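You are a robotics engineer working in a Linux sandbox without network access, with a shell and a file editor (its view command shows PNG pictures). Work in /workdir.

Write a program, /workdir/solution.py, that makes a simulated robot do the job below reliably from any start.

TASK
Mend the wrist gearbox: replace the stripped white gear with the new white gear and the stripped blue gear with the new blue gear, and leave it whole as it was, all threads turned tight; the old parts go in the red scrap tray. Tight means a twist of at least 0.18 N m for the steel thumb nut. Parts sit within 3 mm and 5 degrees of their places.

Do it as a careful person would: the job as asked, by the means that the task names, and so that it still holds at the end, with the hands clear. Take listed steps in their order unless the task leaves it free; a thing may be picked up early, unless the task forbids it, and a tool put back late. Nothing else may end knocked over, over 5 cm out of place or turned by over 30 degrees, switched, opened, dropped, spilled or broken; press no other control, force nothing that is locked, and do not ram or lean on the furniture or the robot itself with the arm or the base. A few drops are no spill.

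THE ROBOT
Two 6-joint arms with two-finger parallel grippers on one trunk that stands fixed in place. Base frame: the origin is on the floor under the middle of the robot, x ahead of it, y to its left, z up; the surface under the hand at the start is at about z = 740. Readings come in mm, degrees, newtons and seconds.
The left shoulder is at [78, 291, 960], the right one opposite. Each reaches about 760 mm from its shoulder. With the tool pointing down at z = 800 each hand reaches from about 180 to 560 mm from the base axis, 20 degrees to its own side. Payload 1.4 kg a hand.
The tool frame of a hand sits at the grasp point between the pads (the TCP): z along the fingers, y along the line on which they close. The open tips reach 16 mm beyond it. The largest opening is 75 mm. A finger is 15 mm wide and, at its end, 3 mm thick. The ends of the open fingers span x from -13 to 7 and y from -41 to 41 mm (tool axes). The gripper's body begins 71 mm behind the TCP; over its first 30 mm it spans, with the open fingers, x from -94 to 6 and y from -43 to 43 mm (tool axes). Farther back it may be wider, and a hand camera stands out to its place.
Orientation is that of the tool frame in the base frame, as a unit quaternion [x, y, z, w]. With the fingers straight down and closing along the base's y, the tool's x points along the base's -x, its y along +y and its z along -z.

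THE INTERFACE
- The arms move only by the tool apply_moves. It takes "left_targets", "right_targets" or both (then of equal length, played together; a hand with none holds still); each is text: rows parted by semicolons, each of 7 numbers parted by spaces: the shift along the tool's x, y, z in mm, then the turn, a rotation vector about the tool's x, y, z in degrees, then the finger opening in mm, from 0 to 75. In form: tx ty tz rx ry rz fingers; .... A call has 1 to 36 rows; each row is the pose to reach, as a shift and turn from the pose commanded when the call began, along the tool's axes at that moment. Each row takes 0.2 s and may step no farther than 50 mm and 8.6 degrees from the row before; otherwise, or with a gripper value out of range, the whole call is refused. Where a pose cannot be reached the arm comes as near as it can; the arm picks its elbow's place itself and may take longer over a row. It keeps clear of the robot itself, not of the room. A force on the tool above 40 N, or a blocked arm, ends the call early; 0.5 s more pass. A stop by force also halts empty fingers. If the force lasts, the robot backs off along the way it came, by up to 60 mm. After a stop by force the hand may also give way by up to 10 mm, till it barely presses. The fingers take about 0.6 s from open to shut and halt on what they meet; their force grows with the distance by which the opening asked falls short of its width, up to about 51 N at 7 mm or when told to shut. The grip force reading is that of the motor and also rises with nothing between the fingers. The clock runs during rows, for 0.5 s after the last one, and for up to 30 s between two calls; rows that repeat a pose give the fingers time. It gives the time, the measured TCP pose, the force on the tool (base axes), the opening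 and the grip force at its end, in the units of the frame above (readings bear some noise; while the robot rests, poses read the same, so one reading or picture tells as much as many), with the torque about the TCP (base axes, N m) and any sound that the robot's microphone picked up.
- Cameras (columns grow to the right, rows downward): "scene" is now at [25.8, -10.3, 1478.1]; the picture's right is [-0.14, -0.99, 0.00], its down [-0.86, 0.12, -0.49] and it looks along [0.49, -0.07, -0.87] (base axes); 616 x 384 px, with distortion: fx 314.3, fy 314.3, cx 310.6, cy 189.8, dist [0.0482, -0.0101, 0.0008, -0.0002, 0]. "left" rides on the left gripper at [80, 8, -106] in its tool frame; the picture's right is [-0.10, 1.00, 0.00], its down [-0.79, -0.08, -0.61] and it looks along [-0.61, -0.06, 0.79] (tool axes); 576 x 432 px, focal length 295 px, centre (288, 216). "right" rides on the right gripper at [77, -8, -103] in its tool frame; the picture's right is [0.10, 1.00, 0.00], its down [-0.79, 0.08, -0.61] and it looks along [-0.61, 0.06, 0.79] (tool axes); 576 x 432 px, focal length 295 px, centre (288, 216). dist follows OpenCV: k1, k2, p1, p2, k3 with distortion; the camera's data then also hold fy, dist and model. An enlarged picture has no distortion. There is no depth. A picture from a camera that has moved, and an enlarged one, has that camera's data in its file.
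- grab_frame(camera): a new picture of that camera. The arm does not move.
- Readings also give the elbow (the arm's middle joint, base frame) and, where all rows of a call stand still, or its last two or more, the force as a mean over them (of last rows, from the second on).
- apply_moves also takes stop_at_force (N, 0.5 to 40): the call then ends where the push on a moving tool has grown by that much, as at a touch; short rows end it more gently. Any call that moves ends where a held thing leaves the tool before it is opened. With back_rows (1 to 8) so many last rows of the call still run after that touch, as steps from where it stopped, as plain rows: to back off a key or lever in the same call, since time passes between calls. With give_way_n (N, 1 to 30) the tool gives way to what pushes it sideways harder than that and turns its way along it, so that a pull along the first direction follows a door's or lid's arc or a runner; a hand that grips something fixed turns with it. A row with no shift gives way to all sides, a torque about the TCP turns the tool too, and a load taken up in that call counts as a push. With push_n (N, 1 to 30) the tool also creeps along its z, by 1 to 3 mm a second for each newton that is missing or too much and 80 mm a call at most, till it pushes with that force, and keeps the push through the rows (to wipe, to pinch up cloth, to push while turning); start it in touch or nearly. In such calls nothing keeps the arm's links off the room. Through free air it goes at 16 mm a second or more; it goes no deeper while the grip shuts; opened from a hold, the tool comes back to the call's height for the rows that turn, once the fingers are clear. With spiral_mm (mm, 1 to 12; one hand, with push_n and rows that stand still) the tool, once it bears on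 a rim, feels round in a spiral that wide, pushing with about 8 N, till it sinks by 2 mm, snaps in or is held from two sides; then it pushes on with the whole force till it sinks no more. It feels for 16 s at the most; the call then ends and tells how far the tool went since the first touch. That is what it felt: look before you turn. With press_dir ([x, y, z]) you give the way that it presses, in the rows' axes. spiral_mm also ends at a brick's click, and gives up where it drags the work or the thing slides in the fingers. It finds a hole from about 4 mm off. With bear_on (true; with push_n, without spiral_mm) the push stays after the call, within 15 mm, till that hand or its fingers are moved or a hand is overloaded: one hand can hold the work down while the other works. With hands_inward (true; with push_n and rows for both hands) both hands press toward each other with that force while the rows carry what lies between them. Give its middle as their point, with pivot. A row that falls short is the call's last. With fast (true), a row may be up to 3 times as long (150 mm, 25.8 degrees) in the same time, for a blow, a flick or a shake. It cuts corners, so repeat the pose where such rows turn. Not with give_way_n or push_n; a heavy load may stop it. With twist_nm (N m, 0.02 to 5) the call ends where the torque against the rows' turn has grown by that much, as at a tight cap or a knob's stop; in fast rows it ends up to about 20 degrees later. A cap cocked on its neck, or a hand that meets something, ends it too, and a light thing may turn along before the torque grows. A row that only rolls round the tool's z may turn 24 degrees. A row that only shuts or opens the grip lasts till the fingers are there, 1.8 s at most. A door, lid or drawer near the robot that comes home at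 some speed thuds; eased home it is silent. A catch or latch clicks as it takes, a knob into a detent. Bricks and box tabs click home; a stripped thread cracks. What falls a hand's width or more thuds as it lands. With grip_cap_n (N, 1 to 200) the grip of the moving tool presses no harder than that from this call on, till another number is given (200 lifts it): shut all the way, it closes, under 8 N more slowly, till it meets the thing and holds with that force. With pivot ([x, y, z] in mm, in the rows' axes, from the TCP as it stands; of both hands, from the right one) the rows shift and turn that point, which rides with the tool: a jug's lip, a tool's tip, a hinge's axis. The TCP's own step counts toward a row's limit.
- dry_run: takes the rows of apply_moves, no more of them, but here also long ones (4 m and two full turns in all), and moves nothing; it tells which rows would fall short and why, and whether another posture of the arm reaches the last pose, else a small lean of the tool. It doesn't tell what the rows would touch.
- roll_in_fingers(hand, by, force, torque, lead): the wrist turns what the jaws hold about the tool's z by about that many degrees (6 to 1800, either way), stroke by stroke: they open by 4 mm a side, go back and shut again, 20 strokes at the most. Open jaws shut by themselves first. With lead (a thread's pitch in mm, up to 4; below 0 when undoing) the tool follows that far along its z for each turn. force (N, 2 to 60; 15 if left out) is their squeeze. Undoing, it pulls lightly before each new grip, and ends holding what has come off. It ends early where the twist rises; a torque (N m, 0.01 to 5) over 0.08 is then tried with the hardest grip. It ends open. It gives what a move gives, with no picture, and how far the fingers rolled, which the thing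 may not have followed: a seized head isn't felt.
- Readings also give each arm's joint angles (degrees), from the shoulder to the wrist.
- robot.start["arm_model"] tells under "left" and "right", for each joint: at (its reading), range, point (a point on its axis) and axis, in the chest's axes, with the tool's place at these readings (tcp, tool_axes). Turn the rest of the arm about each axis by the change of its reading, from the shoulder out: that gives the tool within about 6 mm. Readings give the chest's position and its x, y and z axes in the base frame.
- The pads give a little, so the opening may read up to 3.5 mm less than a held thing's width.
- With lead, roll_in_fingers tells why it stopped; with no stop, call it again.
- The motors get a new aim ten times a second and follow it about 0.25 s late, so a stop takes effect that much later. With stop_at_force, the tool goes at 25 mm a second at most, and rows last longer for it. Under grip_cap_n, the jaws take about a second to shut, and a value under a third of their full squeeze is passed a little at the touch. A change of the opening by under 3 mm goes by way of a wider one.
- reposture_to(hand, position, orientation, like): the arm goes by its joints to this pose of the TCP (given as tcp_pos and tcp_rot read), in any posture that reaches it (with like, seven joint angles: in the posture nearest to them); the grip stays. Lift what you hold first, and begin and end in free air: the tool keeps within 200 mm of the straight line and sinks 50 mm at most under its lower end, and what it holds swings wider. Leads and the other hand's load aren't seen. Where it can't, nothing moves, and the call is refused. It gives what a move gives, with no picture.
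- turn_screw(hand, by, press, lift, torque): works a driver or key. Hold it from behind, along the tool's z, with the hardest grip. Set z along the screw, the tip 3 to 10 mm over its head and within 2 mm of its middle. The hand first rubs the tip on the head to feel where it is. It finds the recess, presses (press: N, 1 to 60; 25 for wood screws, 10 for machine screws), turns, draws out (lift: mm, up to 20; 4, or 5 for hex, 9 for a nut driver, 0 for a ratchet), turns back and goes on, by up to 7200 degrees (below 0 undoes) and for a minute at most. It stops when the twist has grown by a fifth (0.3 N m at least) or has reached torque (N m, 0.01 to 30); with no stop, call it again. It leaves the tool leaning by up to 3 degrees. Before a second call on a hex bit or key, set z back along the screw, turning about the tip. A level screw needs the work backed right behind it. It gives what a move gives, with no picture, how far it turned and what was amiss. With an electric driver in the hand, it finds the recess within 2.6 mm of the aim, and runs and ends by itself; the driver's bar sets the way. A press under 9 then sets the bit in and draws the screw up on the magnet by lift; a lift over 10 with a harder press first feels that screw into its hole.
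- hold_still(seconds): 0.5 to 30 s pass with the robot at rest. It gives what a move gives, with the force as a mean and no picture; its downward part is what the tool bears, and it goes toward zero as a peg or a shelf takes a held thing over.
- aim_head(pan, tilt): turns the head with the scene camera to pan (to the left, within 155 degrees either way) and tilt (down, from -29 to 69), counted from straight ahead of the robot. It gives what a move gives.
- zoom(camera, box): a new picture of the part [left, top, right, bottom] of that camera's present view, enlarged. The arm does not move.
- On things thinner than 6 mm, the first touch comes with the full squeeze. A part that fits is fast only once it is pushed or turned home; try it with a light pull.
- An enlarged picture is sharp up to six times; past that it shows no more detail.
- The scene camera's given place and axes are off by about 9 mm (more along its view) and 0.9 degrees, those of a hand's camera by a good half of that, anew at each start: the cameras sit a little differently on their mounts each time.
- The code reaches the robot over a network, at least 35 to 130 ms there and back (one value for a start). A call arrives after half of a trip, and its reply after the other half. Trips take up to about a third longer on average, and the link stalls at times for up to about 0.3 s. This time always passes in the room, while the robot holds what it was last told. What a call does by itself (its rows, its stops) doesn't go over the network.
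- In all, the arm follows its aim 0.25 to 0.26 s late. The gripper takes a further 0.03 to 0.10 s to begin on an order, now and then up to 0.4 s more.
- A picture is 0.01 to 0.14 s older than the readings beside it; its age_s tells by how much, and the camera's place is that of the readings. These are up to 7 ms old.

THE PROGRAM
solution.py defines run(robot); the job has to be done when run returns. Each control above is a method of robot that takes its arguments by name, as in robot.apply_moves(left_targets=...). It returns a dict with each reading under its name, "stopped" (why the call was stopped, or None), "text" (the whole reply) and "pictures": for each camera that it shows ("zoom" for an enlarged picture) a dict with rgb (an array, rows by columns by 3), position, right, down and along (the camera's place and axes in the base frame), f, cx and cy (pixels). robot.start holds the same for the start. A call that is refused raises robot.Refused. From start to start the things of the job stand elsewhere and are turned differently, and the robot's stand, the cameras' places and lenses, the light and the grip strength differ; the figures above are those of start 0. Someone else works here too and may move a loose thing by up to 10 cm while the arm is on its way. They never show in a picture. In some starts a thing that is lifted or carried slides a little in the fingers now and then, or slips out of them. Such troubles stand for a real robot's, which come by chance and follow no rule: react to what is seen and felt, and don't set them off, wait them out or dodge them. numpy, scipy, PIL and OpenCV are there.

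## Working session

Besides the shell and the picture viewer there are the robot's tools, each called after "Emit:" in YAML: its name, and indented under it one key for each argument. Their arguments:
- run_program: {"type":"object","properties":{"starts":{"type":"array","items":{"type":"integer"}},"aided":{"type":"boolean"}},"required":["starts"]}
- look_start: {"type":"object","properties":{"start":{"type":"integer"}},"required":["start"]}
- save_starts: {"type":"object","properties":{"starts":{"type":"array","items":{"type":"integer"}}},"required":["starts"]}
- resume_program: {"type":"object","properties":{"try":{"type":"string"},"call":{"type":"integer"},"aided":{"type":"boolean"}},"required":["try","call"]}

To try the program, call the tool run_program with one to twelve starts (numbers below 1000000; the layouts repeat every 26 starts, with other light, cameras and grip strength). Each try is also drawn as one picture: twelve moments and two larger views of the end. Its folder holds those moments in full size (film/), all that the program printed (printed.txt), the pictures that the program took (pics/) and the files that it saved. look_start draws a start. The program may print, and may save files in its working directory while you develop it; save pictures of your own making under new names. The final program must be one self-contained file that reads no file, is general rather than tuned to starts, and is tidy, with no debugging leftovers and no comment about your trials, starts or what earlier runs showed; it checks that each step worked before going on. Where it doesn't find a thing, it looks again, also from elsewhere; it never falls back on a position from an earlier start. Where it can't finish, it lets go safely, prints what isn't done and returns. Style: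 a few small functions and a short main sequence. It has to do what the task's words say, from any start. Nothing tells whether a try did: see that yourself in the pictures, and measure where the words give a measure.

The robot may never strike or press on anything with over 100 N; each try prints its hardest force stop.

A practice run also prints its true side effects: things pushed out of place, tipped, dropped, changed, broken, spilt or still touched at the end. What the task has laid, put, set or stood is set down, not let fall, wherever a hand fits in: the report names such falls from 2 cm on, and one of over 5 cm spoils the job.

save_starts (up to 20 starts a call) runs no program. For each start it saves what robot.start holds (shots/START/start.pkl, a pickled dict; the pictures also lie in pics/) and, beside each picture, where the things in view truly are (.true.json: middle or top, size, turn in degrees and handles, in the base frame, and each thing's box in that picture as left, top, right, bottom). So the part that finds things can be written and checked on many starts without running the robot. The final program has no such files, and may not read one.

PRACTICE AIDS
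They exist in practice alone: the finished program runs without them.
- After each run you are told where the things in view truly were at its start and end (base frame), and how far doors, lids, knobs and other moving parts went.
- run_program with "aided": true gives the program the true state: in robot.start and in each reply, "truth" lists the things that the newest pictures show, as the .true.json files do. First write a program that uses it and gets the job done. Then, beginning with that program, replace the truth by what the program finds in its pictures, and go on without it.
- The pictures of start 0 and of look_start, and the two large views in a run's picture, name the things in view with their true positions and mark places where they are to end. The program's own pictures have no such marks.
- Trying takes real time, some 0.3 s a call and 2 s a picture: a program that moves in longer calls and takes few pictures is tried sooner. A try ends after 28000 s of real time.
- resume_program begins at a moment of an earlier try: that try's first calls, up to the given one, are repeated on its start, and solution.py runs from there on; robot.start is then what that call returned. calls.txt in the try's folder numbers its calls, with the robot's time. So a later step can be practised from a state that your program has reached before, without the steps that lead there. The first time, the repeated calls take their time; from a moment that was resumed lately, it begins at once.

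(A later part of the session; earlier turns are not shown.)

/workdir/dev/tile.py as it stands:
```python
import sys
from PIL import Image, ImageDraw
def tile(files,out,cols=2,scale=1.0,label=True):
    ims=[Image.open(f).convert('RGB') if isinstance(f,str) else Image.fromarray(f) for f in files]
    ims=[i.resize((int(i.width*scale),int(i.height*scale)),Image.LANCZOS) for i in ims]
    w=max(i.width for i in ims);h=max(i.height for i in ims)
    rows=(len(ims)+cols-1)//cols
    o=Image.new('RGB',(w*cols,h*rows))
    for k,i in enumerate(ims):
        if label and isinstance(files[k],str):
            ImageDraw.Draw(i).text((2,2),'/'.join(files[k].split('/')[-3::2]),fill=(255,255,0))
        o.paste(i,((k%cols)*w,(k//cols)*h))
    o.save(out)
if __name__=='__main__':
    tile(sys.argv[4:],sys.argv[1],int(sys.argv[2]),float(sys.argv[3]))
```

```bash
cd /workdir; sed -n 860,1230p dev/mend.py
```

```text
                hand.travel(aim((point[0], point[1] * hand.side, TRAVEL + 40), yaw * hand.side, 10))
                yield hand.camera, Survey([hand.camera.wide()])
            hand.park()

    def shift(self, thing, place):
        """Record a thing's pose, with that of the parts in it."""
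        for part in self.parts:
            if thing is {'gearbox': self.box, 'tray': self.tray}.get(part.where):
                part.pose = place @ (part.seat if thing.pose is None else inv(thing.pose) @ part.pose)
        thing.pose = place

    def spot(self, camera, survey, thing):
        """Look closely at the likely spots in a survey; whether the thing is at one of them."""
        eye = camera.pose()[:3, 3]
        for guess in survey.spots(thing):
            if any(norm(other.pose[:3, 3] - guess[:3, 3]) < 20 for other in self.known(but=thing)):
                continue
            guess = guess if guess[0, 0] > 0 else guess @ spin(180)
            place, score = self.see(camera, thing, guess, [3, 3, 8, 1, 1, 3.6 if thing.round else 1.5])
            if score > 0.48:
                origin = eye + (place[:3, 3] - eye) * (TABLE - eye[2]) / (place[2, 3] - eye[2])
                self.shift(thing, pose(origin, heading(place[:3, 0]) * UP))
                return True
        return False

    def find(self, *missing):
        """Search the bench for things that stand on it."""
        for looks, (camera, survey) in enumerate(self.vantages()):
            missing = [thing for thing in missing if not self.spot(camera, survey, thing)]
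            if not missing:
                self.survey = self.overlook() if looks else survey
                held = [hand.part for hand in self.hands]
                self.room = self.survey.room([thing for thing in self.known() if thing not in held])
                return
        raise Stuck('cannot find the ' + ' or the '.join(thing.name for thing in missing))

    def landings(self, part, T, eye):
        """Where a part seen at T can lie on that line of sight: on the first thing in the way, on the table."""
        points, ray = part.hull(T)[::3], unit(T[:3, 3] - eye)
        far = (TABLE - points[:, 2].min()) / ray[2]
        met = (d for d in np.arange(far - 150, far - 15, 4)
               if any(other.distance(points + d * ray).min() < 1 for other in self.known(but=part)))
        return [nudge(T, d * ray) for d in (*islice(met, 1), far)]

    def fit_lying(self, view, part, T):
        """From a rough pose of a fallen part: how much of the view it explains, its score and its pose."""
        for turn in (7, 3):
            ray, doubt = unit(apply(inv(T), view.eye)), np.diag(np.square(part.doubt(2.0, turn)))
            doubt[:3, :3] += 12 ** 2 * np.outer(ray, ray)
            outline = self.outline(part, T, view.eye)
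            if view.trace(moved(T, outline))[0].sum() < 0.25 * len(part.hull(T)):
                return -np.inf, 0, T
            T, score, _ = fit([view], outline, T, doubt)
            if score < 0.3:
                break
        if any(norm(gap(other.pose, T)[:3]) < 15 for other in self.known(but=part)):
            return -np.inf, 0, T
        if tipped(T) > 20 or self.survey.read(self.room, T[:3, 3]) < 0:     # what was there before is not the part
            score -= max(0, refine(self.survey.views, outline, T, T, np.eye(6) * 0.1, 1.5)[1] - 0.25)
        landing = min(self.landings(part, T, view.eye), key=lambda place: norm(gap(place, T)))
        score, T = (score, landing) if norm(gap(landing, T)) < 20 else (score - 0.15, T)
        return (score - 0.4) * len(outline), score, T

    def look_round(self, camera, part, point, reach):
        """The best fit of a part within reach pixels of a point, be it seen from above, its side or below."""
        view = camera.zoom(point, 140)
        unexplained, aspects = deepcopy(view), {}
        unexplained.mask([other.hull(other.pose) for other in self.known(but=part) if other.round])
        for turn in part.attitudes():
            T = pose(point) @ turn
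            eye = apply(inv(T), view.eye)
            rows = part.outline(eye)
            aspect = np.digitize(unit(eye)[2], (-0.35, 0.35)), *(T[:3, 2] @ view.camera[:3, :2] > 0)
            aspects.setdefault(aspect, []).append((rows[~part.hides(rows[:, :3], eye, np.eye(4))], T))
        rough = [T for trials in aspects.values()
                 for T in best_matches(unexplained, trials, point, reach, 0.08)[:1 if part.round else 4]]
        return max((self.fit_lying(view, part, place) for T in rough for place in self.landings(part, T, view.eye)),
                   key=first, default=(-np.inf, 0, None))

    def look_places(self, part, survey):
        """Cameras, points and reaches to look for a lost part: where something is new, and where it was lost.

        The head looks first; then the hands do, also behind the gearbox.
        """
        news = survey.news(self.survey, [other for other in self.parts if other.pose is not None], part.size)
        places = [(point + 20 * unit(self.head.pose()[:3, 3] - point), 45 + part.size / 2) for point in news]
        places.append((np.r_[part.lost_at[:2], TABLE + 15], 90))
        for point, reach in places:
            yield self.head, point, reach
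        behind = [(apply(self.box.pose, (60, y, 10)), 90) for y in (-70, 0, 70)]
        for side, (point, reach) in product((1, -1), places + behind):
            hand = max(self.hands, key=lambda hand: side * hand.side * point[1])
            yaw = heading(point - hand.chain.points[0])
            tools = [aim(apply(pose((*point[:2], TRAVEL), yaw * UP), (-2.5 * tilt - 20, 0, 0)), yaw, tilt)
                     for tilt in (5, 15, 25, 35)]
            for tool in islice(filter(hand.reaches, tools), 1):
                self.use(hand)
                hand.travel(tool, opening=75)
                yield hand.camera, point, reach

    def on_its_pin(self, part):
        """Whether the head sees a part in its place in the gearbox; a nut may be anywhere along its thread."""
        for height in (THREAD, THREAD / 2, 0) if part in self.nuts else (0,):
            seat = self.box.pose @ part.seat @ pose(height * UP)
            seen, score = self.see(self.head, part, seat, part.doubt(2, 1.5))
            ray = unit(gap(seat, self.head.pose())[:3])
            if score > 0.42 and lean(seen) < 4 and norm(np.cross(gap(seen, seat)[:3], ray)) < 2.5:
                part.pose, part.where = seat, 'gearbox'
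                return True
        return False

    def hunt(self, part):
        """Find a part that has fallen or been moved, however it lies."""
        survey = self.overlook()
        if self.on_its_pin(part):
            return
        for camera, point, reach in self.look_places(part, survey):
            found = self.look_round(camera, part, point, reach)
            if found[1] > 0.4:
                centre = part.hull(found[2]).mean(0)
                found = max(found, self.look_round(camera, part, centre, 15), key=first)
            if found[1] > 0.53:
                return self.note(part, found[2])
        raise Stuck(f'cannot find the {part.name}')

    def note(self, part, seen):
        """Record where a part is seen: standing on the table, in the tray, or loose."""
        part.pose, part.where = seen, 'loose'
        if self.tray.pose is not None and (abs(apply(inv(self.tray.pose), seen[:3, 3])) < (45, 65, 40)).all():
            part.where = 'tray'
        elif tipped(seen) < 6 and seen[2, 3] < TABLE + 8:
            part.pose, part.where = pose((*seen[:2, 3], TABLE), heading(seen[:3, 0]) * UP), 'table'

    def orient(self, hand, point):
        """Correct a hand's idea of its pose by a look at the gearbox near a point."""
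        views = [hand.camera.wide(), hand.camera.zoom((point + apply(self.box.pose, 60 * UP)) / 2, 85)]
        hand.correct(views, self.outline(self.box, self.box.pose, views[0].eye), self.box.pose)

    def use(self, hand):
        for other in self.hands:
            if other is not hand:
                other.park()

    def awkwardness(self, hand, part, place, tool):
        """The cost of working with the tool so on a part at place; infinite where it has no room."""
        ribs = np.vstack([line(FINGER[i], FINGER[i + 1], 8)[:, :3] for i in (1, 2, 3, 5, 6, 7)])
        points = apply(tool, np.vstack([BODY, *fingers(part.opening, np.vstack([FINGER, ribs]))]))
        others = self.known(but=part)
        clutter = self.survey.read(self.room, points) + 0.3 * (points[:, 2] - TABLE)
        room = np.min([other.distance(points) for other in others] + [clutter], axis=0)
        room[:len(BODY)] = np.minimum(room[:len(BODY)] - berth(tool) - 1, points[:len(BODY), 2] - TABLE)
        if room.min() < 1:
            return np.inf
        eye, top = apply(tool, hand.mount[:3, 3]) + 45 * UP, apply(place, part.top[::4, :3])
        hidden = np.any([other.hides(top, eye, other.pose) for other in others], axis=0).mean()
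        facing = wrap(heading(-tool[:3, 0]) - 0.7 * heading(place[:3, 3] - hand.chain.points[0]))
        tight = (20 - room[:len(BODY)].min()).clip(0) + 2 * (10 - room.min()).clip(0)
        return 0.15 * abs(facing) + tight + 40 * hidden

    def stance(self, hand, part, place, grasp):
        """The best pose of the tool for a grasp on a part at place, after its cost."""
        radial, options = heading(place[:3, 3] - hand.chain.points[0]), []
        ahead = radial - heading(-(place @ grasp)[:3, 0])
        for angle in ahead + np.arange(-90, 91, 15) if part.round else (0,):
            tool = place @ spin(angle) @ grasp
            options.append((self.awkwardness(hand, part, place, tool), tool))
        return hand.easiest(options)

    def pick_plans(self, part, goal):
        """Costs, hands and poses to take a part by its neck, if possible such that it also reaches the goal."""
        plans, part.width = [], part.neck[1]
        for hand, yaw in product(self.hands, (0,) if part.round else (-90, 90)):
            for tilt in (22, 28, 34, 40, 46, 52, 57, 61, 63):
                grasp = part.grasp(yaw, tilt)
                cost = tilt + 6 * hand.parked
                if all(cost < plan[0] for plan in plans):
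                    pick, tool = self.stance(hand, part, part.pose, grasp)
                    if tool is not None and goal is not None:
                        cost += min(self.stance(hand, part, goal, grasp)[0] + 4 * max(0, tilt - 30), 80)
                    plans.append((cost + pick, hand, tool))
        return plans

    def righting_plans(self, part):
        """Costs, hands and poses to take a fallen part by its rim, such that the wrist can turn it most upright."""
        holds, part.width = [], part.rim[1]
        for yaw, tilt in product(range(0, 360, 15), range(-180, 180, 6)):
            tool = part.pose @ aim(part.rim[0] * UP, yaw, tilt) @ pose(3 * UP)
            tool = nudge(tool, max(0, TABLE + 1.5 - headroom(tool, part.opening)) * UP)
            sunk = apply(inv(tool), apply(part.pose, part.rim[0] * UP))[2]
            if tool[2, 2] < -0.5 and abs(tool[2, 1]) < 0.45 and sunk < 17:
                holds.append((abs(tilt - np.clip(tilt, -45, 48)) + 40 * abs(tool[2, 1]) + 0.2 * lean(tool), tool))
        for hand in self.hands:
            cost, tool = hand.easiest([(cost + 0.5 * self.awkwardness(hand, part, part.pose, tool), tool)
                                       for cost, tool in holds])
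            yield cost, hand, tool

    def plan_pick(self, part, goal):
        """The hand and the pose to take a part with."""
        tool = None
        if tipped(part.pose) < 35:
            _, hand, tool = min(self.pick_plans(part, goal), key=first)
        if tool is None and part.round and part.where != 'gearbox':
            _, hand, tool = min(self.righting_plans(part), key=first)
            part.where = 'loose'
        if tool is None:
            raise Stuck(f'no hand can take the {part.name}')
        return hand, tool

    def way_out(self, part):
        """The sideways shift after which a part can be lifted past its neighbours."""
        column = np.vstack([apply(part.pose, part.top[::3, :3]) + height * UP for height in (8, 30, 60)])
        shifts = [apply(spin(angle), (length, 0, 0)) for length in (0, 8, 16, 24) for angle in range(0, 360, 30)]
        return max(shifts, key=lambda shift: min(7, *(other.distance(column + shift).min() for other in
                                                      self.known(but=part))) - 0.05 * norm(shift))

    def free_places(self, part):
        """Places on the bare table for a part, the handiest first."""
        box = self.box.pose
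        handy = apply(box, (-110, 0, 0)) * [1, 0.5, 1]
        points = np.array([(x, y, TABLE) for x in range(310, 450, 15) for y in range(-360, 361, 20)])
        for point in points[np.argsort(norm(points - handy, axis=1))]:
            place = nudge(box, point - box[:3, 3])
            rim = apply(place, part.top[::3, :3] * [1, 1, 0])
            if min(self.survey.read(self.room, rim).min(), *(t.distance(rim).min() for t in self.known(but=part))) > 30:
                yield place

    def goal(self, part, where):
        """The pose that a part is to have in the gearbox or in the tray; None for the table."""
        if where == 'gearbox':
            return self.box.pose @ part.seat @ pose(THREAD * (part in self.nuts) * UP)
        if where == 'tray':
            inside = [other for other in self.parts if other.where == 'tray' and other is not part]
            slots = [self.tray.pose @ pose((0, y, 4)) for y in ((-30, 30, -44, 44) if inside else (-30, 30))]
            return max(slots, key=lambda slot: min([min(56, norm(gap(slot, other.pose)[:2])) for other in inside],
                                                   default=-abs(slot[1, 3])))
        return None


# ------------------------------------------------------------------ handling

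def prepare(bench):
    """Find the things, and let each hand learn its errors in front of the gearbox."""
    bench.find(bench.box, bench.tray, bench.new_white, bench.new_blue)
    middle = apply(bench.box.pose, 60 * UP)
    for hand in sorted(bench.hands, key=lambda hand: hand.side * middle[1]):
        bench.use(hand)
        radial, looks = heading(middle - hand.chain.points[0]), 0
        for yaw, back in ((radial / 2, 80), (radial + 35, 50), (radial - 35, 50), (radial, 110), (0, 50), (0, 90)):
            tools = [aim(apply(pose(middle, yaw * UP), (-back, 0, 85)), yaw, tilt) for tilt in (22, 30, 38, 46)]
            try:
                hand.travel(next(filter(hand.reaches, tools), tools[-1]), opening=50)
                if not looks:
                    hand.find_mount()
                bench.orient(hand, middle)
                looks += 1
            except Mishap as mishap:
                print(mishap)
            if looks == 3:
                break
        else:
            raise Stuck(f'the {hand.name} hand cannot find its bearings')


def take(hand, part):
    """Shut the fingers on a part and check that they have it."""
    hand.grip(0)
    if abs(hand.get('opening') - part.width) > 3:
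        hand.grip(part.opening)
        raise Mishap(f'the fingers missed the {part.name}')


def draw_off(bench, hand, part):
    """Lift a part off its pin."""
    top = max(bench.box.pose[2, 3] + part.entry, part.pose[2, 3] + 5)
    for _ in range(4):
        if not hand.rise(top + 8 - part.pose[2, 3], step=5, stop_at_force=20):
            return
    raise Mishap(f'the {part.name} does not come off')


def sight(bench, hand, part):
    """Correct the pose of a part that is outside the gearbox by a look from the hand over it."""
    doubt = [9, 9, 4, *part.doubt(0, 1.5)[3:]] if part.where == 'table' else part.doubt(7, 4)
    seen, score = bench.see(hand.camera, part, part.pose, doubt)
    if score < 0.45:
        raise Mishap(f'the {part.name} is not where it was')
    if part.round:
        seen = seen @ spin(-twist(inv(part.pose) @ seen)[5])
    part.pose = pose(seen[:3, 3], heading(seen[:3, 0]) * UP) if part.where == 'table' else seen


def pick(bench, part, where):
    """Take a part from where it is, with a hand that suits where it is to go."""
    hand, tool = bench.plan_pick(part, bench.goal(part, where))
    bench.use(hand)
    grasp = inv(part.pose) @ tool
    if part.where == 'gearbox':
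        hand.travel(nudge(tool, (TABLE + 135 - tool[2, 3]) * UP), opening=part.opening)
        bench.orient(hand, part.pose[:3, 3])
    else:
        hand.travel(nudge(tool, 45 * UP), opening=part.opening + 10)
    try:
        if part.where != 'gearbox':
            sight(bench, hand, part)
            hand.move(nudge(part.pose @ grasp, 30 * UP), opening=part.opening)
        if hand.feel(part.pose @ grasp) > 5:
            raise Mishap(f'the fingers do not get down to the {part.name}')
        take(hand, part)
    except Mishap:
        part.lose()
        raise
    hand.part, hand.grasp = part, inv(part.pose) @ hand.pose()
    source, part.where = part.where, 'hand' if part.where in ('table', 'gearbox') else 'loose'
    if source == 'table':
        hand.glide(nudge(hand.command, bench.way_out(part) + 2 * UP), step=8, stop_at_force=20)
    else:
        draw_off(bench, hand, part)
    return hand


def check_grasp(bench, hand):
    """See how the part sits in the fingers, where it may have slid or swung; whether it is made out."""
    part = hand.part
    for swing, doubt in [(0, 2)] + [(swing, 5) for swing in (0, 20, -20, 40, -40, 60, -60)]:
        guess = hand.pose() @ pose(12 * UP, (0, swing, 0)) @ pose(-12 * UP) @ inv(hand.grasp)
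        seen, score = bench.see(hand.camera, part, guess, part.doubt(doubt, doubt))
        if score > 0.42:
            swung = lean(inv(part.pose) @ seen) > 6
            hand.grasp, part.pose = inv(seen) @ hand.pose(), seen
            if swung:
                raise Mishap(f'the {part.name} has swung in the fingers')
            return True
    return False


def release(hand, where):
    part, hand.part = hand.part, None
    part.where = where
    hand.grip(part.opening)
    hand.rise(45, step=15, rest=1)


def ease_onto_flank(hand):
    """Let a part swing down onto its side in a light grip, lest it tumble on when it is let go."""
    try:
        hand.rise(-5, step=1, grip_cap_n=3)
        hand.grip(hand.part.opening)
    finally:
        hand.glide(hand.command, grip_cap_n=200)


def set_down(bench, hand, place):
    """Stand the held part at place, by touch, and check that it stands there."""
    part = hand.part
    hand.travel(nudge(place @ hand.grasp, 45 * UP))
    check_grasp(bench, hand)
    if hand.feel(place @ hand.grasp, beyond=15) > 18:
        raise Mishap(f'the {part.name} does not come to stand')
    if tipped(place) > 110:
        ease_onto_flank(hand)
    release(hand, 'loose')
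    seen, score = bench.see(hand.camera, part, part.pose, part.doubt(3, 1.5 if tipped(place) < 5 else 5))
    if score > 0.45:
        bench.note(part, seen)
    else:
        part.lose()


def resting_holds(hand):
    """The tool's poses over a place for the held part there, after the angles by which that is tipped.
```

```bash
cd /workdir; sed -n 1230,1590p dev/mend.py
```

```text
    It is upright, or tipped so little that it drops onto its foot, or else on its flank, halfway to upright.
    """
    for tip in (*range(0, 65, 5), hand.part.flank):
        T = pose(turn=np.sign(tilt_of(hand.grasp)) * tip * hand.grasp[:3, 1])
        T = nudge(T, -hand.part.hull(T)[:, 2].min() * UP)
        if headroom(T @ hand.grasp, hand.part.width) > (2 if tip else -6):
            yield tip, T @ hand.grasp


def lay_aside(bench, hand):
    """Set the held part down on a free piece of table. A place where that fails is not tried again."""
    part = hand.part
    holds = list(islice(resting_holds(hand), 5 if part.where == 'loose' else 2))
    for rank, place in enumerate(bench.free_places(part)):
        for tip, hold in holds:
            allowance = 20 + rank / 2 + 20 * (part.where == 'loose') - 5 * min(15, tip - holds[0][0])
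            cost, tool = bench.stance(hand, part, place, hold) if allowance > 0 else (np.inf, None)
            if cost < allowance:
                try:
                    return set_down(bench, hand, tool @ inv(hand.grasp))
                except Mishap:
                    bench.room = np.minimum(bench.room, norm(Survey.GRID - place[:2, 3], axis=2) + 10)
                    raise
    raise Stuck(f'there is no room to put the {part.name} down')


def check_tray(bench, hand, tool):
    """See, from a little way back, that the tray is still there."""
    back = unit(tool[:3, 0] * [1, 1, 0])
    hand.travel(nudge(tool, 50 * back + 75 * UP))
    seen, score = bench.see(hand.camera, bench.tray, bench.tray.pose, [10, 10, 4, 1.5, 1.5, 3])
    if score < 0.5:
        bench.find(bench.tray)
        raise Mishap('the tray was not where it had been')
    bench.shift(bench.tray, pose((*seen[:2, 3], TABLE), heading(seen[:3, 0]) * UP))


def line_up(hand, target):
    """Bring the held part to 3 mm over a target, correcting the arm's lag on the way down."""
    heights = (9, 6, 4, 3, 3, 3, 3)
    for height, lower_next in zip(heights, heights[1:]):
        miss = gap(nudge(target, height * UP), hand.part.pose)
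        if height == heights[-1] and norm(miss[:2]) < 0.5 and norm(miss[3:]) < 0.6:
            return
        way = gap(nudge(target, lower_next * UP) @ hand.grasp, hand.pose())
        hand.glide(nudge(hand.command, way[:3], way[3:]), rest=1)


def ease_up(hand, height):
    """Raise the held part to a height, however hard it has been pressed down."""
    for _ in range(5):
        if hand.part.pose[2, 3] < height:
            hand.rise(height + 1.5 - hand.part.pose[2, 3], step=4, stop_at_force=30)


def slide_on(hand, over, seat):
    """Feel the held part down its pin, turning it where teeth meet; whether it gets onto the pin."""
    part = hand.part
    for force in [8, 11] + [14] * 8:
        hand.rise(seat[2, 3] - 4 - part.pose[2, 3], step=3, stop_at_force=force)
        if part.pose[2, 3] < seat[2, 3] + 1.5:
            break
        if part.pose[2, 3] > over[2, 3] - 4:
            if force == 14:
                return False
        elif part.pose[2, 3] < seat[2, 3] + 10 and part.round:
            ease_up(hand, seat[2, 3] + 10)
            hand.turn(seat[:3, 3], 3.5, stop_at_force=20)
    return norm(gap(part.pose, seat)[:2]) < 5


def find_pin(hand, over, seat):
    """Slide the held part on from over its pin; where it rests on the tip, try a little to each side."""
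    back = unit(hand.pose()[:3, 0] * [1, 1, 0])
    over = nudge(over, 0.6 * hand.part.round * back)        # the leaning hand goes forward as it presses
    for offset in [0 * UP] + [apply(spin(angle), 1.3 * back) for angle in (60, 300, 180, 0, 120, 240)]:
        line_up(hand, nudge(over, offset))
        if slide_on(hand, over, seat):
            return
        ease_up(hand, over[2, 3] + 6)
    raise Mishap(f'the {hand.part.name} does not find its pin')


def install(bench, hand, tool):
    """Put the held part onto its pin in the gearbox, and check that it has gone home."""
    part = hand.part
    seat = tool @ inv(hand.grasp)
    over = nudge(seat, (bench.box.pose[2, 3] + part.entry - seat[2, 3]) * UP)
    aside = np.zeros(3) if part.round else -50 * bench.box.pose[:3, 0]
    hand.travel(nudge(over, aside + 18 * UP) @ hand.grasp)
    if not check_grasp(bench, hand):
        return lay_aside(bench, hand)
    bench.orient(hand, seat[:3, 3])
    if part.round:
        over = over @ spin(wrap(heading(part.pose[:3, 0]) - heading(over[:3, 0])))
    hand.move(nudge(over, 9 * UP) @ hand.grasp, step=15, rest=1)
    find_pin(hand, over, seat)
    release(hand, 'gearbox')
    seen, score = bench.see(hand.camera, part, part.pose, [1.5, 1.5, 3, 0.7, 0.7, 3.6 if part.round else 0.7])
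    height = seen[2, 3] - seat[2, 3]
    part.pose = bench.goal(part, 'gearbox')
    if score < 0.4 or height > 2.5:
        part.lose()
        raise Mishap(f'the {part.name} has not gone home')


def put(bench, hand, where):
    """Put the held part where it is to go or, if this hold does not suit that, down for a new one."""
    part = hand.part
    tool = None
    if where != 'table' and part.where != 'loose':
        tool = bench.stance(hand, part, bench.goal(part, where), hand.grasp)[1]
    if tool is None or lean(tool) > 43:
        lay_aside(bench, hand)
    elif where == 'gearbox':
        install(bench, hand, tool)
    else:
        check_tray(bench, hand, tool)
        place = tool @ inv(hand.grasp)
        set_down(bench, hand, nudge(place, bench.goal(part, where)[:3, 3] - place[:3, 3]))


def bring(bench, part, where):
    """Move a part to the 'table', the 'tray' or the 'gearbox'. It is held anew if one hold fails twice."""
    failures = 0
    for _ in range(16):
        try:
            if part.pose is None:
                bench.hunt(part)
            if part.where == where:
                return
            hand = next((hand for hand in bench.hands if hand.part is part), None)
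            if hand is None:
                hand, failures = pick(bench, part, where), 0
            put(bench, hand, where if failures < 2 else 'table')
        except Mishap as mishap:
            print(mishap)
            failures += 1
    raise Stuck(f'the {part.name} cannot be brought to the {where}')


# ------------------------------------------------------------------ nuts

class Wrench:
    """A hand at a nut on its stud, turning it in strokes about the stud."""
    STEP = 12       # degrees between the poses of a stroke
    OPEN = 50       # the fingers' opening between strokes

    def __init__(self, bench, nut):
        self.bench, self.nut = bench, nut
        _, self.hand, self.tilt, self.yaws = min(self.plans(), key=first)
        if len(self.yaws) < 4:
            raise Stuck(f'no hand can turn the {nut.name}')
        self.sweep = self.STEP * (len(self.yaws) - 1)

    def plans(self):
        """For each hand and tilt: a cost, and the run of headings that it can sweep."""
        for hand in self.bench.hands:
            radial = heading(self.nut.pose[:3, 3] - hand.chain.points[0])
            for tilt in (22, 28, 34):
                usable = [yaw for yaw in radial + self.STEP * np.arange(-5, 6) if hand.reaches(self.tool(yaw, tilt))
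                          and self.bench.awkwardness(hand, self.nut, self.nut.pose, self.tool(yaw, tilt)) < np.inf]
                run = max(np.split(usable, np.flatnonzero(np.diff(usable) > 1.5 * self.STEP) + 1), key=len)
                strain = max((hand.strain(self.tool(yaw, tilt)) for yaw in run), default=0)
                yield tilt + 3 * hand.parked - 4 * len(run) + strain / 2, hand, tilt, run

    def tool(self, yaw, tilt):
        return aim(apply(self.nut.pose, 6.5 * UP), yaw, tilt)

    def hover(self):
        self.bench.use(self.hand)
        self.hand.travel(nudge(self.tool(np.median(self.yaws), self.tilt), 30 * UP), opening=self.OPEN)
        self.bench.orient(self.hand, self.nut.pose[:3, 3])

    def approach(self, way):
        """Put the open fingers round the nut, ready for a stroke: way is 1 to undo, -1 to do up."""
        start = self.tool(self.yaws[::way][0], self.tilt)
        self.hover()
        self.hand.move(nudge(start, 15 * UP))
        if self.hand.feel(start) > 4:
            raise Mishap(f'the fingers do not get down to the {self.nut.name}')
        take(self.hand, self.nut)
        self.hand.grip(self.OPEN)
        self.hand.resync()

    def stroke(self, way, fineness=1):
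        """The commands of one stroke, with the nut followed along its thread."""
        seat, commands = self.bench.box.pose @ self.nut.seat, []
        yaws = np.linspace(*self.yaws[::way][[0, -1]], fineness * (len(self.yaws) - 1) + 1)
        for yaw in yaws:
            commands.append(self.hand.solve(self.tool(yaw, self.tilt))[0])
            height = self.nut.pose[2, 3] - seat[2, 3] + way * self.sweep / len(yaws) / 360
            self.nut.pose = nudge(seat, np.clip(height, 0, THREAD) * UP)
        return commands

    def spin(self, way, turns):
        """Quick strokes for about so many turns; the fingers end open at the start of a stroke."""
        for _ in range(int(turns * 360 / self.sweep)):
            commands = self.stroke(way)
            ahead, back = [self.hand.command, *commands[1:], commands[-1]], [*commands[::-2], commands[0]]
            if self.hand.play(ahead + back, [0] * len(ahead) + [self.OPEN] * len(back), fast=True):
                raise Mishap(f'the hand was stopped at the {self.nut.name}')
            if norm(gap(self.hand.read_pose(), commands[0])[:2]) > 11:      # a finger has caught on the nut
                self.approach(way)

    def go_back(self, way):
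        self.hand.grip(self.OPEN)
        self.hand.resync()
        self.hand.move(self.tool(self.yaws[::way][0], self.tilt), step=10)

    def pull_off(self):
        """Try the nut with a light pull; if it comes, the hand keeps it."""
        take(self.hand, self.nut)
        start = self.hand.pose()
        self.hand.rise(9, step=3, stop_at_force=10)
        if gap(self.hand.pose(), start)[2] < 4 or self.hand.get('opening') < self.nut.width - 5:
            return False
        self.hand.part, self.hand.grasp, self.nut.where = self.nut, inv(self.nut.pose) @ start, 'hand'
        return True

    def wind(self):
        """One slow stroke, which goes on in small steps once the nut bears; the torque at its end."""
        take(self.hand, self.nut)
        commands, torques = self.stroke(-1, fineness=2)[1:], [0, 0]
        if self.hand.play(commands, [0] * len(commands), twist_nm=0.22):
            spare = wrap(heading(-self.hand.pose()[:3, 0]) - self.yaws[0])
            for _ in range(min(8, 3 + int(spare / 4))):
                self.hand.turn(self.nut.pose[:3, 3], -4)
                torques.append(self.hand.get('moment')[2])
                if np.mean(torques[-2:]) > FIRM:
                    break
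        return np.mean(torques[-2:])

    def tighten(self):
        """Wind the nut till it is tight; the torque that it bears."""
        for _ in range(10):
            torque = self.wind()
            if torque > TIGHT:
                return torque
            self.go_back(-1)
        raise Mishap(f'the {self.nut.name} turns on without getting tight')

    def leave(self):
        """Let go of the nut, and see whether it is down on the bar."""
        self.hand.grip(self.OPEN)
        self.hover()
        seat = self.bench.box.pose @ self.nut.seat
        seen, score = self.bench.see(self.hand.camera, self.nut, seat, [1, 1, 3, 0.7, 0.7, 3.6])
        if score < 0.4:
            raise Mishap(f'the {self.nut.name} is not seen on its stud')
        height = gap(seen, seat)[2]
        self.nut.pose = seat if height < 3 else nudge(seat, height * UP)
        return height < 3


def still_on(bench, nut):
    """After a mishap: find the nut, and tell whether it is still on its stud."""
    before = nut.pose
    nut.lose()
    for _ in range(3):
        try:
            bench.hunt(nut)
            if norm(gap(nut.pose, before)[:2]) < 9 and tipped(nut.pose) < 8:
                nut.pose, nut.where = before, 'gearbox'
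            return nut.where == 'gearbox'
        except Mishap as mishap:
            print(mishap)
    raise Stuck(f'cannot find the {nut.name}')


def unscrew(bench, nut):
    """Undo a nut till it comes off."""
    for _ in range(3):
        try:
            wrench = Wrench(bench, nut)
            wrench.approach(1)
            wrench.spin(1, THREAD + 0.6 - gap(nut.pose, bench.box.pose @ nut.seat)[2])
            for _ in range(5):
                if wrench.pull_off():
                    return
                wrench.go_back(1)
                wrench.spin(1, 0.7)
        except Mishap as mishap:
            print(mishap)
        if not still_on(bench, nut):
            return
    raise Stuck(f'the {nut.name} does not come off')


def screw_on(bench, nut):
    """Put a nut on its stud, run it down and tighten it. One that binds on the way is started afresh."""
    for _ in range(4):
        bring(bench, nut, 'gearbox')
        try:
            wrench = Wrench(bench, nut)
            wrench.approach(-1)
            wrench.spin(-1, gap(nut.pose, bench.box.pose @ nut.seat)[2] - 0.1)
            torque = wrench.tighten()
            if wrench.leave():
                print(f'The {nut.name} is down on the bar and tight: {torque:.2f} N m read.')
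                return
            unscrew(bench, nut)
        except Mishap as mishap:
            print(mishap)
            still_on(bench, nut)
    raise Stuck(f'the {nut.name} does not get tight')


# ------------------------------------------------------------------ the job

def steps(bench):
    """The job in the leaflet's order: what each step does, its function and its arguments."""
    yield 'find the things', prepare
    for nut in bench.nuts:
        yield f'unscrew the {nut.name}', unscrew, nut
        yield f'lay the {nut.name} aside', bring, nut, 'table'
    for part in (bench.bar, bench.brass):
        yield f'take the {part.name} off', bring, part, 'table'
    for part in (bench.old_blue, bench.old_white):
        yield f'scrap the {part.name}', bring, part, 'tray'
    for part in (bench.new_white, bench.new_blue, bench.brass, bench.bar):
        yield f'fit the {part.name}', bring, part, 'gearbox'
    for nut in bench.nuts:
        yield f'screw the {nut.name} on', screw_on, nut


def lower(bench, hand):
    """As a last resort, lower the held part where it is till it touches, and let go."""
    hand.feel(nudge(hand.pose(), (TABLE - hand.part.pose[2, 3]) * UP), beyond=10)
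    release(hand, 'loose')


def withdraw(bench):
    """Put down whatever is held and take the hands clear."""
    for hand in sorted(bench.hands, key=lambda hand: hand.parked):
        for put_down in (lay_aside, lay_aside, lower):
            try:
                if hand.part:
                    put_down(bench, hand)
                hand.park()
            except (Mishap, Stuck, bench.robot.Refused) as trouble:
                print(trouble)


def run(robot):
    bench = Bench(robot)
    to_do = list(steps(bench))
    try:
        while to_do:
            _, step, *arguments = to_do[0]
            step(bench, *arguments)
            to_do.pop(0)
        print('The gearbox is mended.')
    except (Mishap, Stuck, robot.Refused) as trouble:
        print(f'Stopped: {trouble}. Not done: ' + '; '.join(step[0] for step in to_do) + '.')
    withdraw(bench)
```

```bash
cd /workdir; P=runs/045_start1240/pics; python3 dev/tile.py /tmp/a.png 3 0.8 $P/376_zoom.png $P/383_zoom.png $P/392_zoom.png $P/393_right.png $P/394_zoom.png $P/413_zoom.png; sed -n 328,372p runs/045_start1240/calls.txt | cut -c1-200
```

```text
328 603.2 s apply_moves
329 604.8 s apply_moves
330 605.9 s apply_moves
331 607.3 s apply_moves
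332 608.4 s hold_still
333 608.5 s zoom
334 610.8 s apply_moves
335 611.6 s reposture_to
336 614.3 s apply_moves
337 615.9 s apply_moves
338 617.1 s hold_still
339 617.2 s zoom
340 619.0 s apply_moves
341 621.2 s apply_moves
342 622.8 s apply_moves
343 623.6 s apply_moves
344 625.3 s apply_moves
345 627.3 s apply_moves
346 628.4 s apply_moves
347 629.5 s hold_still
348 629.6 s zoom
349 630.4 s grab_frame
350 630.6 s zoom
351 632.6 s apply_moves
352 633.6 s apply_moves
353 634.6 s apply_moves
354 635.7 s apply_moves
355 637.9 s apply_moves
356 639.2 s apply_moves
357 640.9 s apply_moves
358 642.6 s apply_moves
359 644.0 s apply_moves
360 645.4 s apply_moves
361 646.9 s apply_moves
362 648.5 s apply_moves
363 649.9 s apply_moves
364 651.4 s apply_moves
365 652.8 s apply_moves
366 654.2 s apply_moves
367 655.4 s hold_still
368 655.5 s zoom
369 657.0 s apply_moves
370 657.9 s reposture_to
371 661.5 s apply_moves
372 662.6 s aim_head
```

View /tmp/a.png

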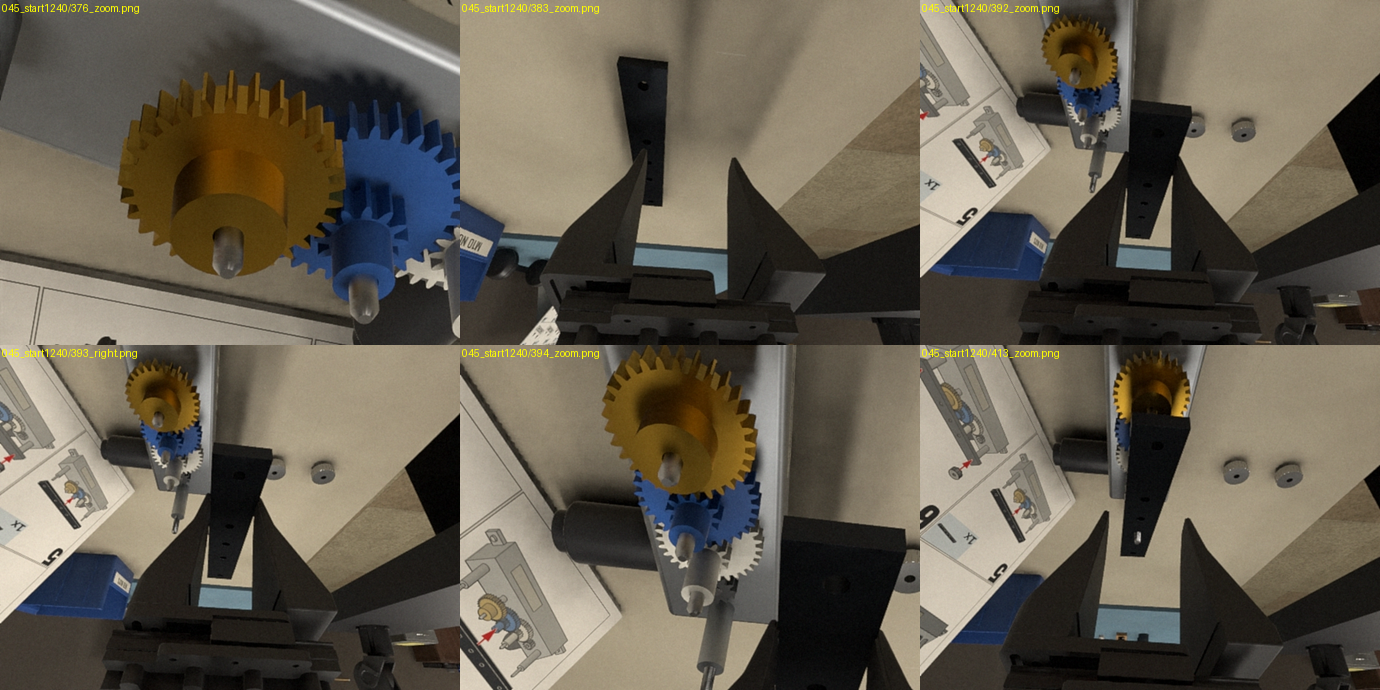

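```bash
cd /workdir; cat dev/harness.py; cat dev/wrapper.py; ls runs | tail -60 | tr '\n' ' '
```

```text
"""Development wrapper: logs, overlays, checkpoints."""
import gzip,sys,os,json,pickle,time,traceback
sys.path.insert(0,'/workdir/dev')
import numpy as np, cv2
import mend
from mend import *
np.set_printoptions(precision=1,suppress=True,linewidth=220)
LOG=open('log.txt','a')
class G: start=None; quiet=False; rng=None; drop=None; robot=None; n=0; clock=0; truth=None; bench=None; shots=0; gy=None
def log(*a): print('%4d %5.0f'%(G.n,G.clock),*a,file=LOG,flush=True)
class Proxy:
    def __getattr__(s,name):
        if name.startswith('__'): raise AttributeError(name)
        f=getattr(G.robot,name)
        if name=='start' and G.start: return G.start
        if name in('start','Refused'): return f
        def call(**k):
            dropped=inject(name,k)
            try: r=f(**k)
            except G.robot.Refused as e:
                log('REFUSED',name,str(e)[:200]);raise
            G.n+=1;G.clock=r.get('clock',G.clock)
            if r.get('truth'): G.truth=r['truth']
            if name in('apply_moves','reposture_to'):
                h=k.get('hand') or ('left' if 'left_targets' in k else 'right')
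                rows=k.get(h+'_targets','').split(';')
                extra=[l for l in r['text'].split('\n') if not l.startswith(('left_','right_','left joints','right joints','clock','chest','head pan'))]
                extra=' '.join(extra).replace('Moved.','').replace(': the force on the tool changed by as much as was asked; the commanded pose now lies on the row\'s line, as far along as the tool got','')
                log('  .',h[0],name[:3],len(rows),' '.join('%.0f'%float(v) for v in rows[-1].split()),{a:b for a,b in k.items() if a in('stop_at_force','twist_nm','push_n','fast','grip_cap_n')} or '','=>',np.array(r[h+'_tcp_pos']),'o',r[h+'_opening'],'F',np.array(r[h+'_ft_force']).round(),'Mz',r[h+'_moment'][2],'e%.0f'%r[h+'_joint angles'][3],extra[:260])
            if dropped:
                G.robot.hold_still(seconds=1);G.n+=2;r=dict(G.robot.apply_moves(**{h+'_targets':'0 0 0 0 0 0 0'}),stopped='injected')
            return r
        return call
def inject(name,k):
    """Practice only: let the held part go somewhere on its way."""
    if name!='apply_moves' or G.drop is None: return
    h=next((h for h in G.bench.hands if h.part and h.name+'_targets' in k),None)
    if h is None or 'push_n' in k: return
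    rows=[r.split() for r in k[h.name+'_targets'].split(';')];last=np.zeros(3)
    if float(rows[0][6])>0: return
    for i,r in enumerate(rows):
        p=np.array(r[:3],float);G.drop-=norm(p-last);last=p
        if G.drop<0:
            for q in rows[i:]: q[6]='%.1f'%(h.part.width+10)
            k[h.name+'_targets']=';'.join(' '.join(q) for q in rows[:i+2]);G.drop=None
            G.lost=h.part;log('DROP',h.part.name,'about',apply(h.command@pose(p)@inv(h.grasp),(0,0,0)));return True
def true_of(thing,place):
    if not G.truth: return ''
    name=thing.name.replace('new ','').replace('left ','steel ').replace('right ','steel ')
    ts=[np.array(t['centre']) for t in G.truth if t['name']==name and 'centre' in t]
    if G.gy is None:
        for t in G.truth:
            if t['name']=='bearing bar': G.gy=round(t['centre'][1]/50)*50
    if not ts or G.bench.box.pose is None or G.gy is None: return ''
    top=max([thing.height]+[r.high for r in thing.rods])
    est=apply(inv(G.bench.box.pose)@place,top/2*UP)+(490,G.gy,740)
    t=min(ts,key=lambda t:norm(t-est))
    return 'est-true %s'%(est-t)
def overlay(view,outline,T,tag):
    im=view.image.clip(0,255).astype(np.uint8)[...,::-1].copy()
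    seen,uv,n=view.trace(moved(T,outline))
    for p in uv: cv2.circle(im,(int(round(p[0]*16)),int(round(p[1]*16))),6,(0,255,0),-1,cv2.LINE_AA,4)
    cv2.putText(im,tag,(4,14),0,.45,(0,255,255),1)
    os.makedirs('ov',exist_ok=True);cv2.imwrite('ov/%04d.jpg'%G.n,im)
_vi=View.__init__
def vi(v,p,*a): _vi(v,p,*a);v.raw=p['rgb']
View.__init__=vi
_fit=mend.fit
def fit_(views,outline,guess,doubt):
    if G.quiet: return _fit(views,outline,guess,doubt)
    r=_fit(views,outline,guess,doubt);G.last=(r,twist(inv(guess)@r[0]))
    overlay(views[-1],outline,r[0],'        %.2f'%(r[1]))
    vs=[dict(v.__dict__,image=None) for v in views];pickle.dump((vs,outline,guess,doubt),gzip.open('ov/%04d.pkl.gz'%G.n,'wb',1));return r
mend.fit=fit_
_see=Bench.see
def see(b,camera,thing,guess,doubt):
    T,s=_see(b,camera,thing,guess,doubt)
    log('see',camera.name,thing.name,'%.2f'%s,T[:3,3],'lean',gap(T,pose(turn=heading(T[:3,0])*UP))[3:5],'d',gap(T,guess),true_of(thing,T));return T,s
Bench.see=see
_cor=Hand.correct
def cor(h,*a):
    before=h.pose()
    try: _cor(h,*a)
    finally: log('orient',h.name,'%.2f'%G.last[0][1],'d',gap(h.pose(),before),'off',gap(h.pose(),h.read_pose()))
Hand.correct=cor
_fm=Hand.find_mount
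def fm(h):
    try: _fm(h)
    finally: log('mount',h.name,'%.2f'%G.last[0][1],h.mount[:3,3])
Hand.find_mount=fm
def traced(owner,name):
    f=getattr(owner,name)
    def g(*a,**k):
        log('>',name,*[getattr(x,'name',x) for x in a if isinstance(x,(str,Thing,Hand,int,float))])
        r=f(*a,**k)
        for h in G.bench.hands:
            if h.part and h.part.pose is not None and name in('line_up','slide_on','draw_off','pull_off'):
                log('<',name,h.part.name,'to seat',twist(inv(G.bench.box.pose@h.part.seat)@h.part.pose))
        return r
    setattr(owner,name,g)
for o,ns in((mend,'pick put install line_up slide_on set_down lay_aside draw_off release check_tray'),(Wrench,'approach spin pull_off tighten'),(Bench,'find hunt')):
    for n in ns.split():
        if hasattr(o,n): traced(o,n)
_play=Hand.play
def play(h,commands,*a,**k):
    r=_play(h,commands,*a,**k)
    if k.get('fast'): log('LAG %.1f'%norm(gap(h.read_pose(),commands[-1])[:2]))
    return r
Hand.play=play
_lr=Bench.look_round
def lr(b,cam,part,point,reach):
    t0=time.time();G.quiet=True
    try: e,s,T=_lr(b,cam,part,point,reach)
    finally: G.quiet=False
    log('look_round',cam.name,part.name,point[:2],'%.0fs %.2f'%(time.time()-t0,s),*((T[:3,3],'tip %d'%tipped(T),true_of(part,T)) if s else ()))
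    if s>.4:
        overlay(G.view,b.outline(part,T,G.view.eye),T,'%.2f'%s);pickle.dump((b,cam.name,part.name,point,dict(G.view.__dict__,image=None)),gzip.open('ov/%04d.hunt.gz'%G.n,'wb',1))
    return e,s,T
Bench.look_round=lr
_zoom=Camera.zoom
def zoom(*a): G.view=_zoom(*a);return G.view
Camera.zoom=zoom
_note=Bench.note
def note(b,part,T):
    _note(b,part,T);log('note',part.name,part.where,'tip %d'%tipped(T),[(t['centre'],t['tilt']) for t in G.truth or () if t['name']==short(part) and 'centre' in t])
Bench.note=note
def short(p): return p.name.replace('new ','').replace('left ','steel ').replace('right ','steel ')
_pp=Bench.plan_pick
def pp(b,part,goal):
    t0=time.time();h,tool=_pp(b,part,goal);log('plan',h.name,'%.0fs tilt %d head %d slope %.2f needed %d width %d'%(time.time()-t0,tilt_of(tool),heading(-tool[:3,0]),tool[2,1],tilt_of(inv(part.pose)@tool),part.width));return h,tool
Bench.plan_pick=pp
def say(*a): log('PRINT',*a);print(G.n,*a)
mend.print=say
def rebuild(robot,cfg):
    """The bench's state part-way through a try that ran without this wrapper; both hands empty."""
    import glob
    from PIL import Image
    d='/workdir/runs/'+cfg['rebuild'];n=d.split('start')[1];G.n=cfg['call'];G.gy=cfg['gy']
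    G.start={**pickle.load(open('/workdir/shots/%s/start.pkl'%n,'rb')),**{k:v for k,v in robot.start.items() if k not in('pictures','arm_model')}}
    log('START',robot.start['text'][:1500].replace('\n',' | '))
    for name in cfg.get('shots',()):
        log('TRUTH',[(t['name'],t['centre'],t['tilt']) for t in robot.grab_frame(camera=name)['truth'] if 'centre' in t]);G.n+=1
    bench=G.bench=Bench(Proxy())
    files=iter(sorted(f for f in glob.glob(d+'/pics/*.json') if not os.path.basename(f).startswith('000')))
    class Old:
        def aim_head(s,**k): pass
        def zoom(s,camera,box=None):
            f=next(files);p=json.load(open(f));p['rgb']=np.array(Image.open(f[:-5]+'.png').convert('RGB'));return {'pictures':{'zoom':p,'scene':p}}
        grab_frame=zoom
    bench.robot=bench.head.robot=Old()
    for h in bench.hands: h.parked=True
    bench.find(bench.box,bench.tray,bench.new_white,bench.new_blue)
    bench.robot=bench.head.robot=Proxy()
    for h in bench.hands: h.parked=False;h.opening=float(min(75,max(0,h.get('opening'))))
    bench.overlook();truth=[t for t in robot.grab_frame(camera='scene')['truth'] if 'centre' in t];G.n+=1
    for p in bench.parts:
        ts=[t for t in truth if t['name']==short(p)]
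        if not ts: log('unseen',p.name);p.lose();continue
        t=min(ts,key=lambda t:(t['centre'][2]<790,abs(t['centre'][1]-G.gy-p.seat[1,3])));truth.remove(t)
        top=max([p.height]+[r.high for r in p.rods]);c=np.array(t['centre'])-(490,G.gy,740)
        if norm(c-apply(p.seat,top/2*UP))<9: p.where,p.pose='gearbox',bench.box.pose@p.seat@pose(round(c[2]-p.seat[2,3]-top/2)*UP*(p in bench.nuts))
        else:
            p.pose=bench.box.pose@pose(c-top/2*UP,(t['yaw']+90)*UP*(not p.round));p.where='tray' if 'stripped' in p.name and c[1]<-200 else 'table'
        if p.name==cfg.get('lost'):
            p.lose()
            if cfg.get('lost_at'): p.lost_at=np.array(cfg['lost_at'],float)
        log('state',p.name,p.where,t['centre'],t['tilt'])
    find,bench.find=bench.find,lambda *a:None
    prepare(bench);del bench.find
    return bench
def run(robot):
    G.robot=robot;cfg=json.load(open('/workdir/dev/cfg.json'));t0=time.time()
    if cfg.get('resume'):
        bench,i,G.n,G.gy=pickle.load(open('/workdir/'+cfg['resume'],'rb'))
    elif cfg.get('rebuild'): bench,i=rebuild(robot,cfg),cfg['step']
    else: bench,i=Bench(Proxy()),0
    G.bench=bench
    if cfg.get('exp'):
        import exp;getattr(exp,cfg['exp'])(sys.modules[__name__])
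    todo=list(steps(bench))
    try:
        for k in range(i,min(len(todo),cfg.get('until',99))):
            name,fn,*a=todo[k]
            keep=bench.survey
            pickle.dump((bench,k,G.n,G.gy),open('ck%02d.pkl'%k,'wb'))
            G.rng=np.random.default_rng([k,int(abs(bench.box.pose[0,3])*100) if k else 0,cfg.get('seed',0)])
            G.drop=G.rng.uniform(*cfg['drop']) if k in cfg.get('steps',()) and G.rng.random()<cfg.get('p',1) else None
            log('==== STEP',k,name,'real %.0f'%(time.time()-t0));fn(bench,*a)
        else: say('done')
    except (Mishap,Stuck,robot.Refused) as e: say('STOPPED in step',k,name,repr(e))
    except Exception: say('CRASH in step',k,traceback.format_exc()[-900:]);return
    if cfg.get('until',99)==99: withdraw(bench)
    log('end real %.0f'%(time.time()-t0))
import sys
sys.path.insert(0, '/workdir/dev')
import harness


def run(robot):
    harness.run(robot)
028_start11 028_start18 028_start22 028_start23 028_start24 028_start25 028_start8 029_start109 029_start113 029_start117 029_start123 030_start130 030_start158 030_start189 030_start220 030_start250 030_start277 030_start300 030_start333 031_start1 031_start5 032_start0 032_start2 033_start11 033_start3 033_start4 033_start6 034_start523 034_start550 034_start578 034_start606 034_start634 034_start661 034_start691 034_start720 034_start748 034_start776 034_start803 034_start830 036_start550 037_start803 038_start803 039_start550 040_start550 041_start550 042_start550 043_start550 044_start550 045_start1000 045_start1018 045_start1036 045_start1063 045_start1101 045_start1133 045_start1170 045_start1207 045_start1240 045_start1281 045_start1320 045_start1354 
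```

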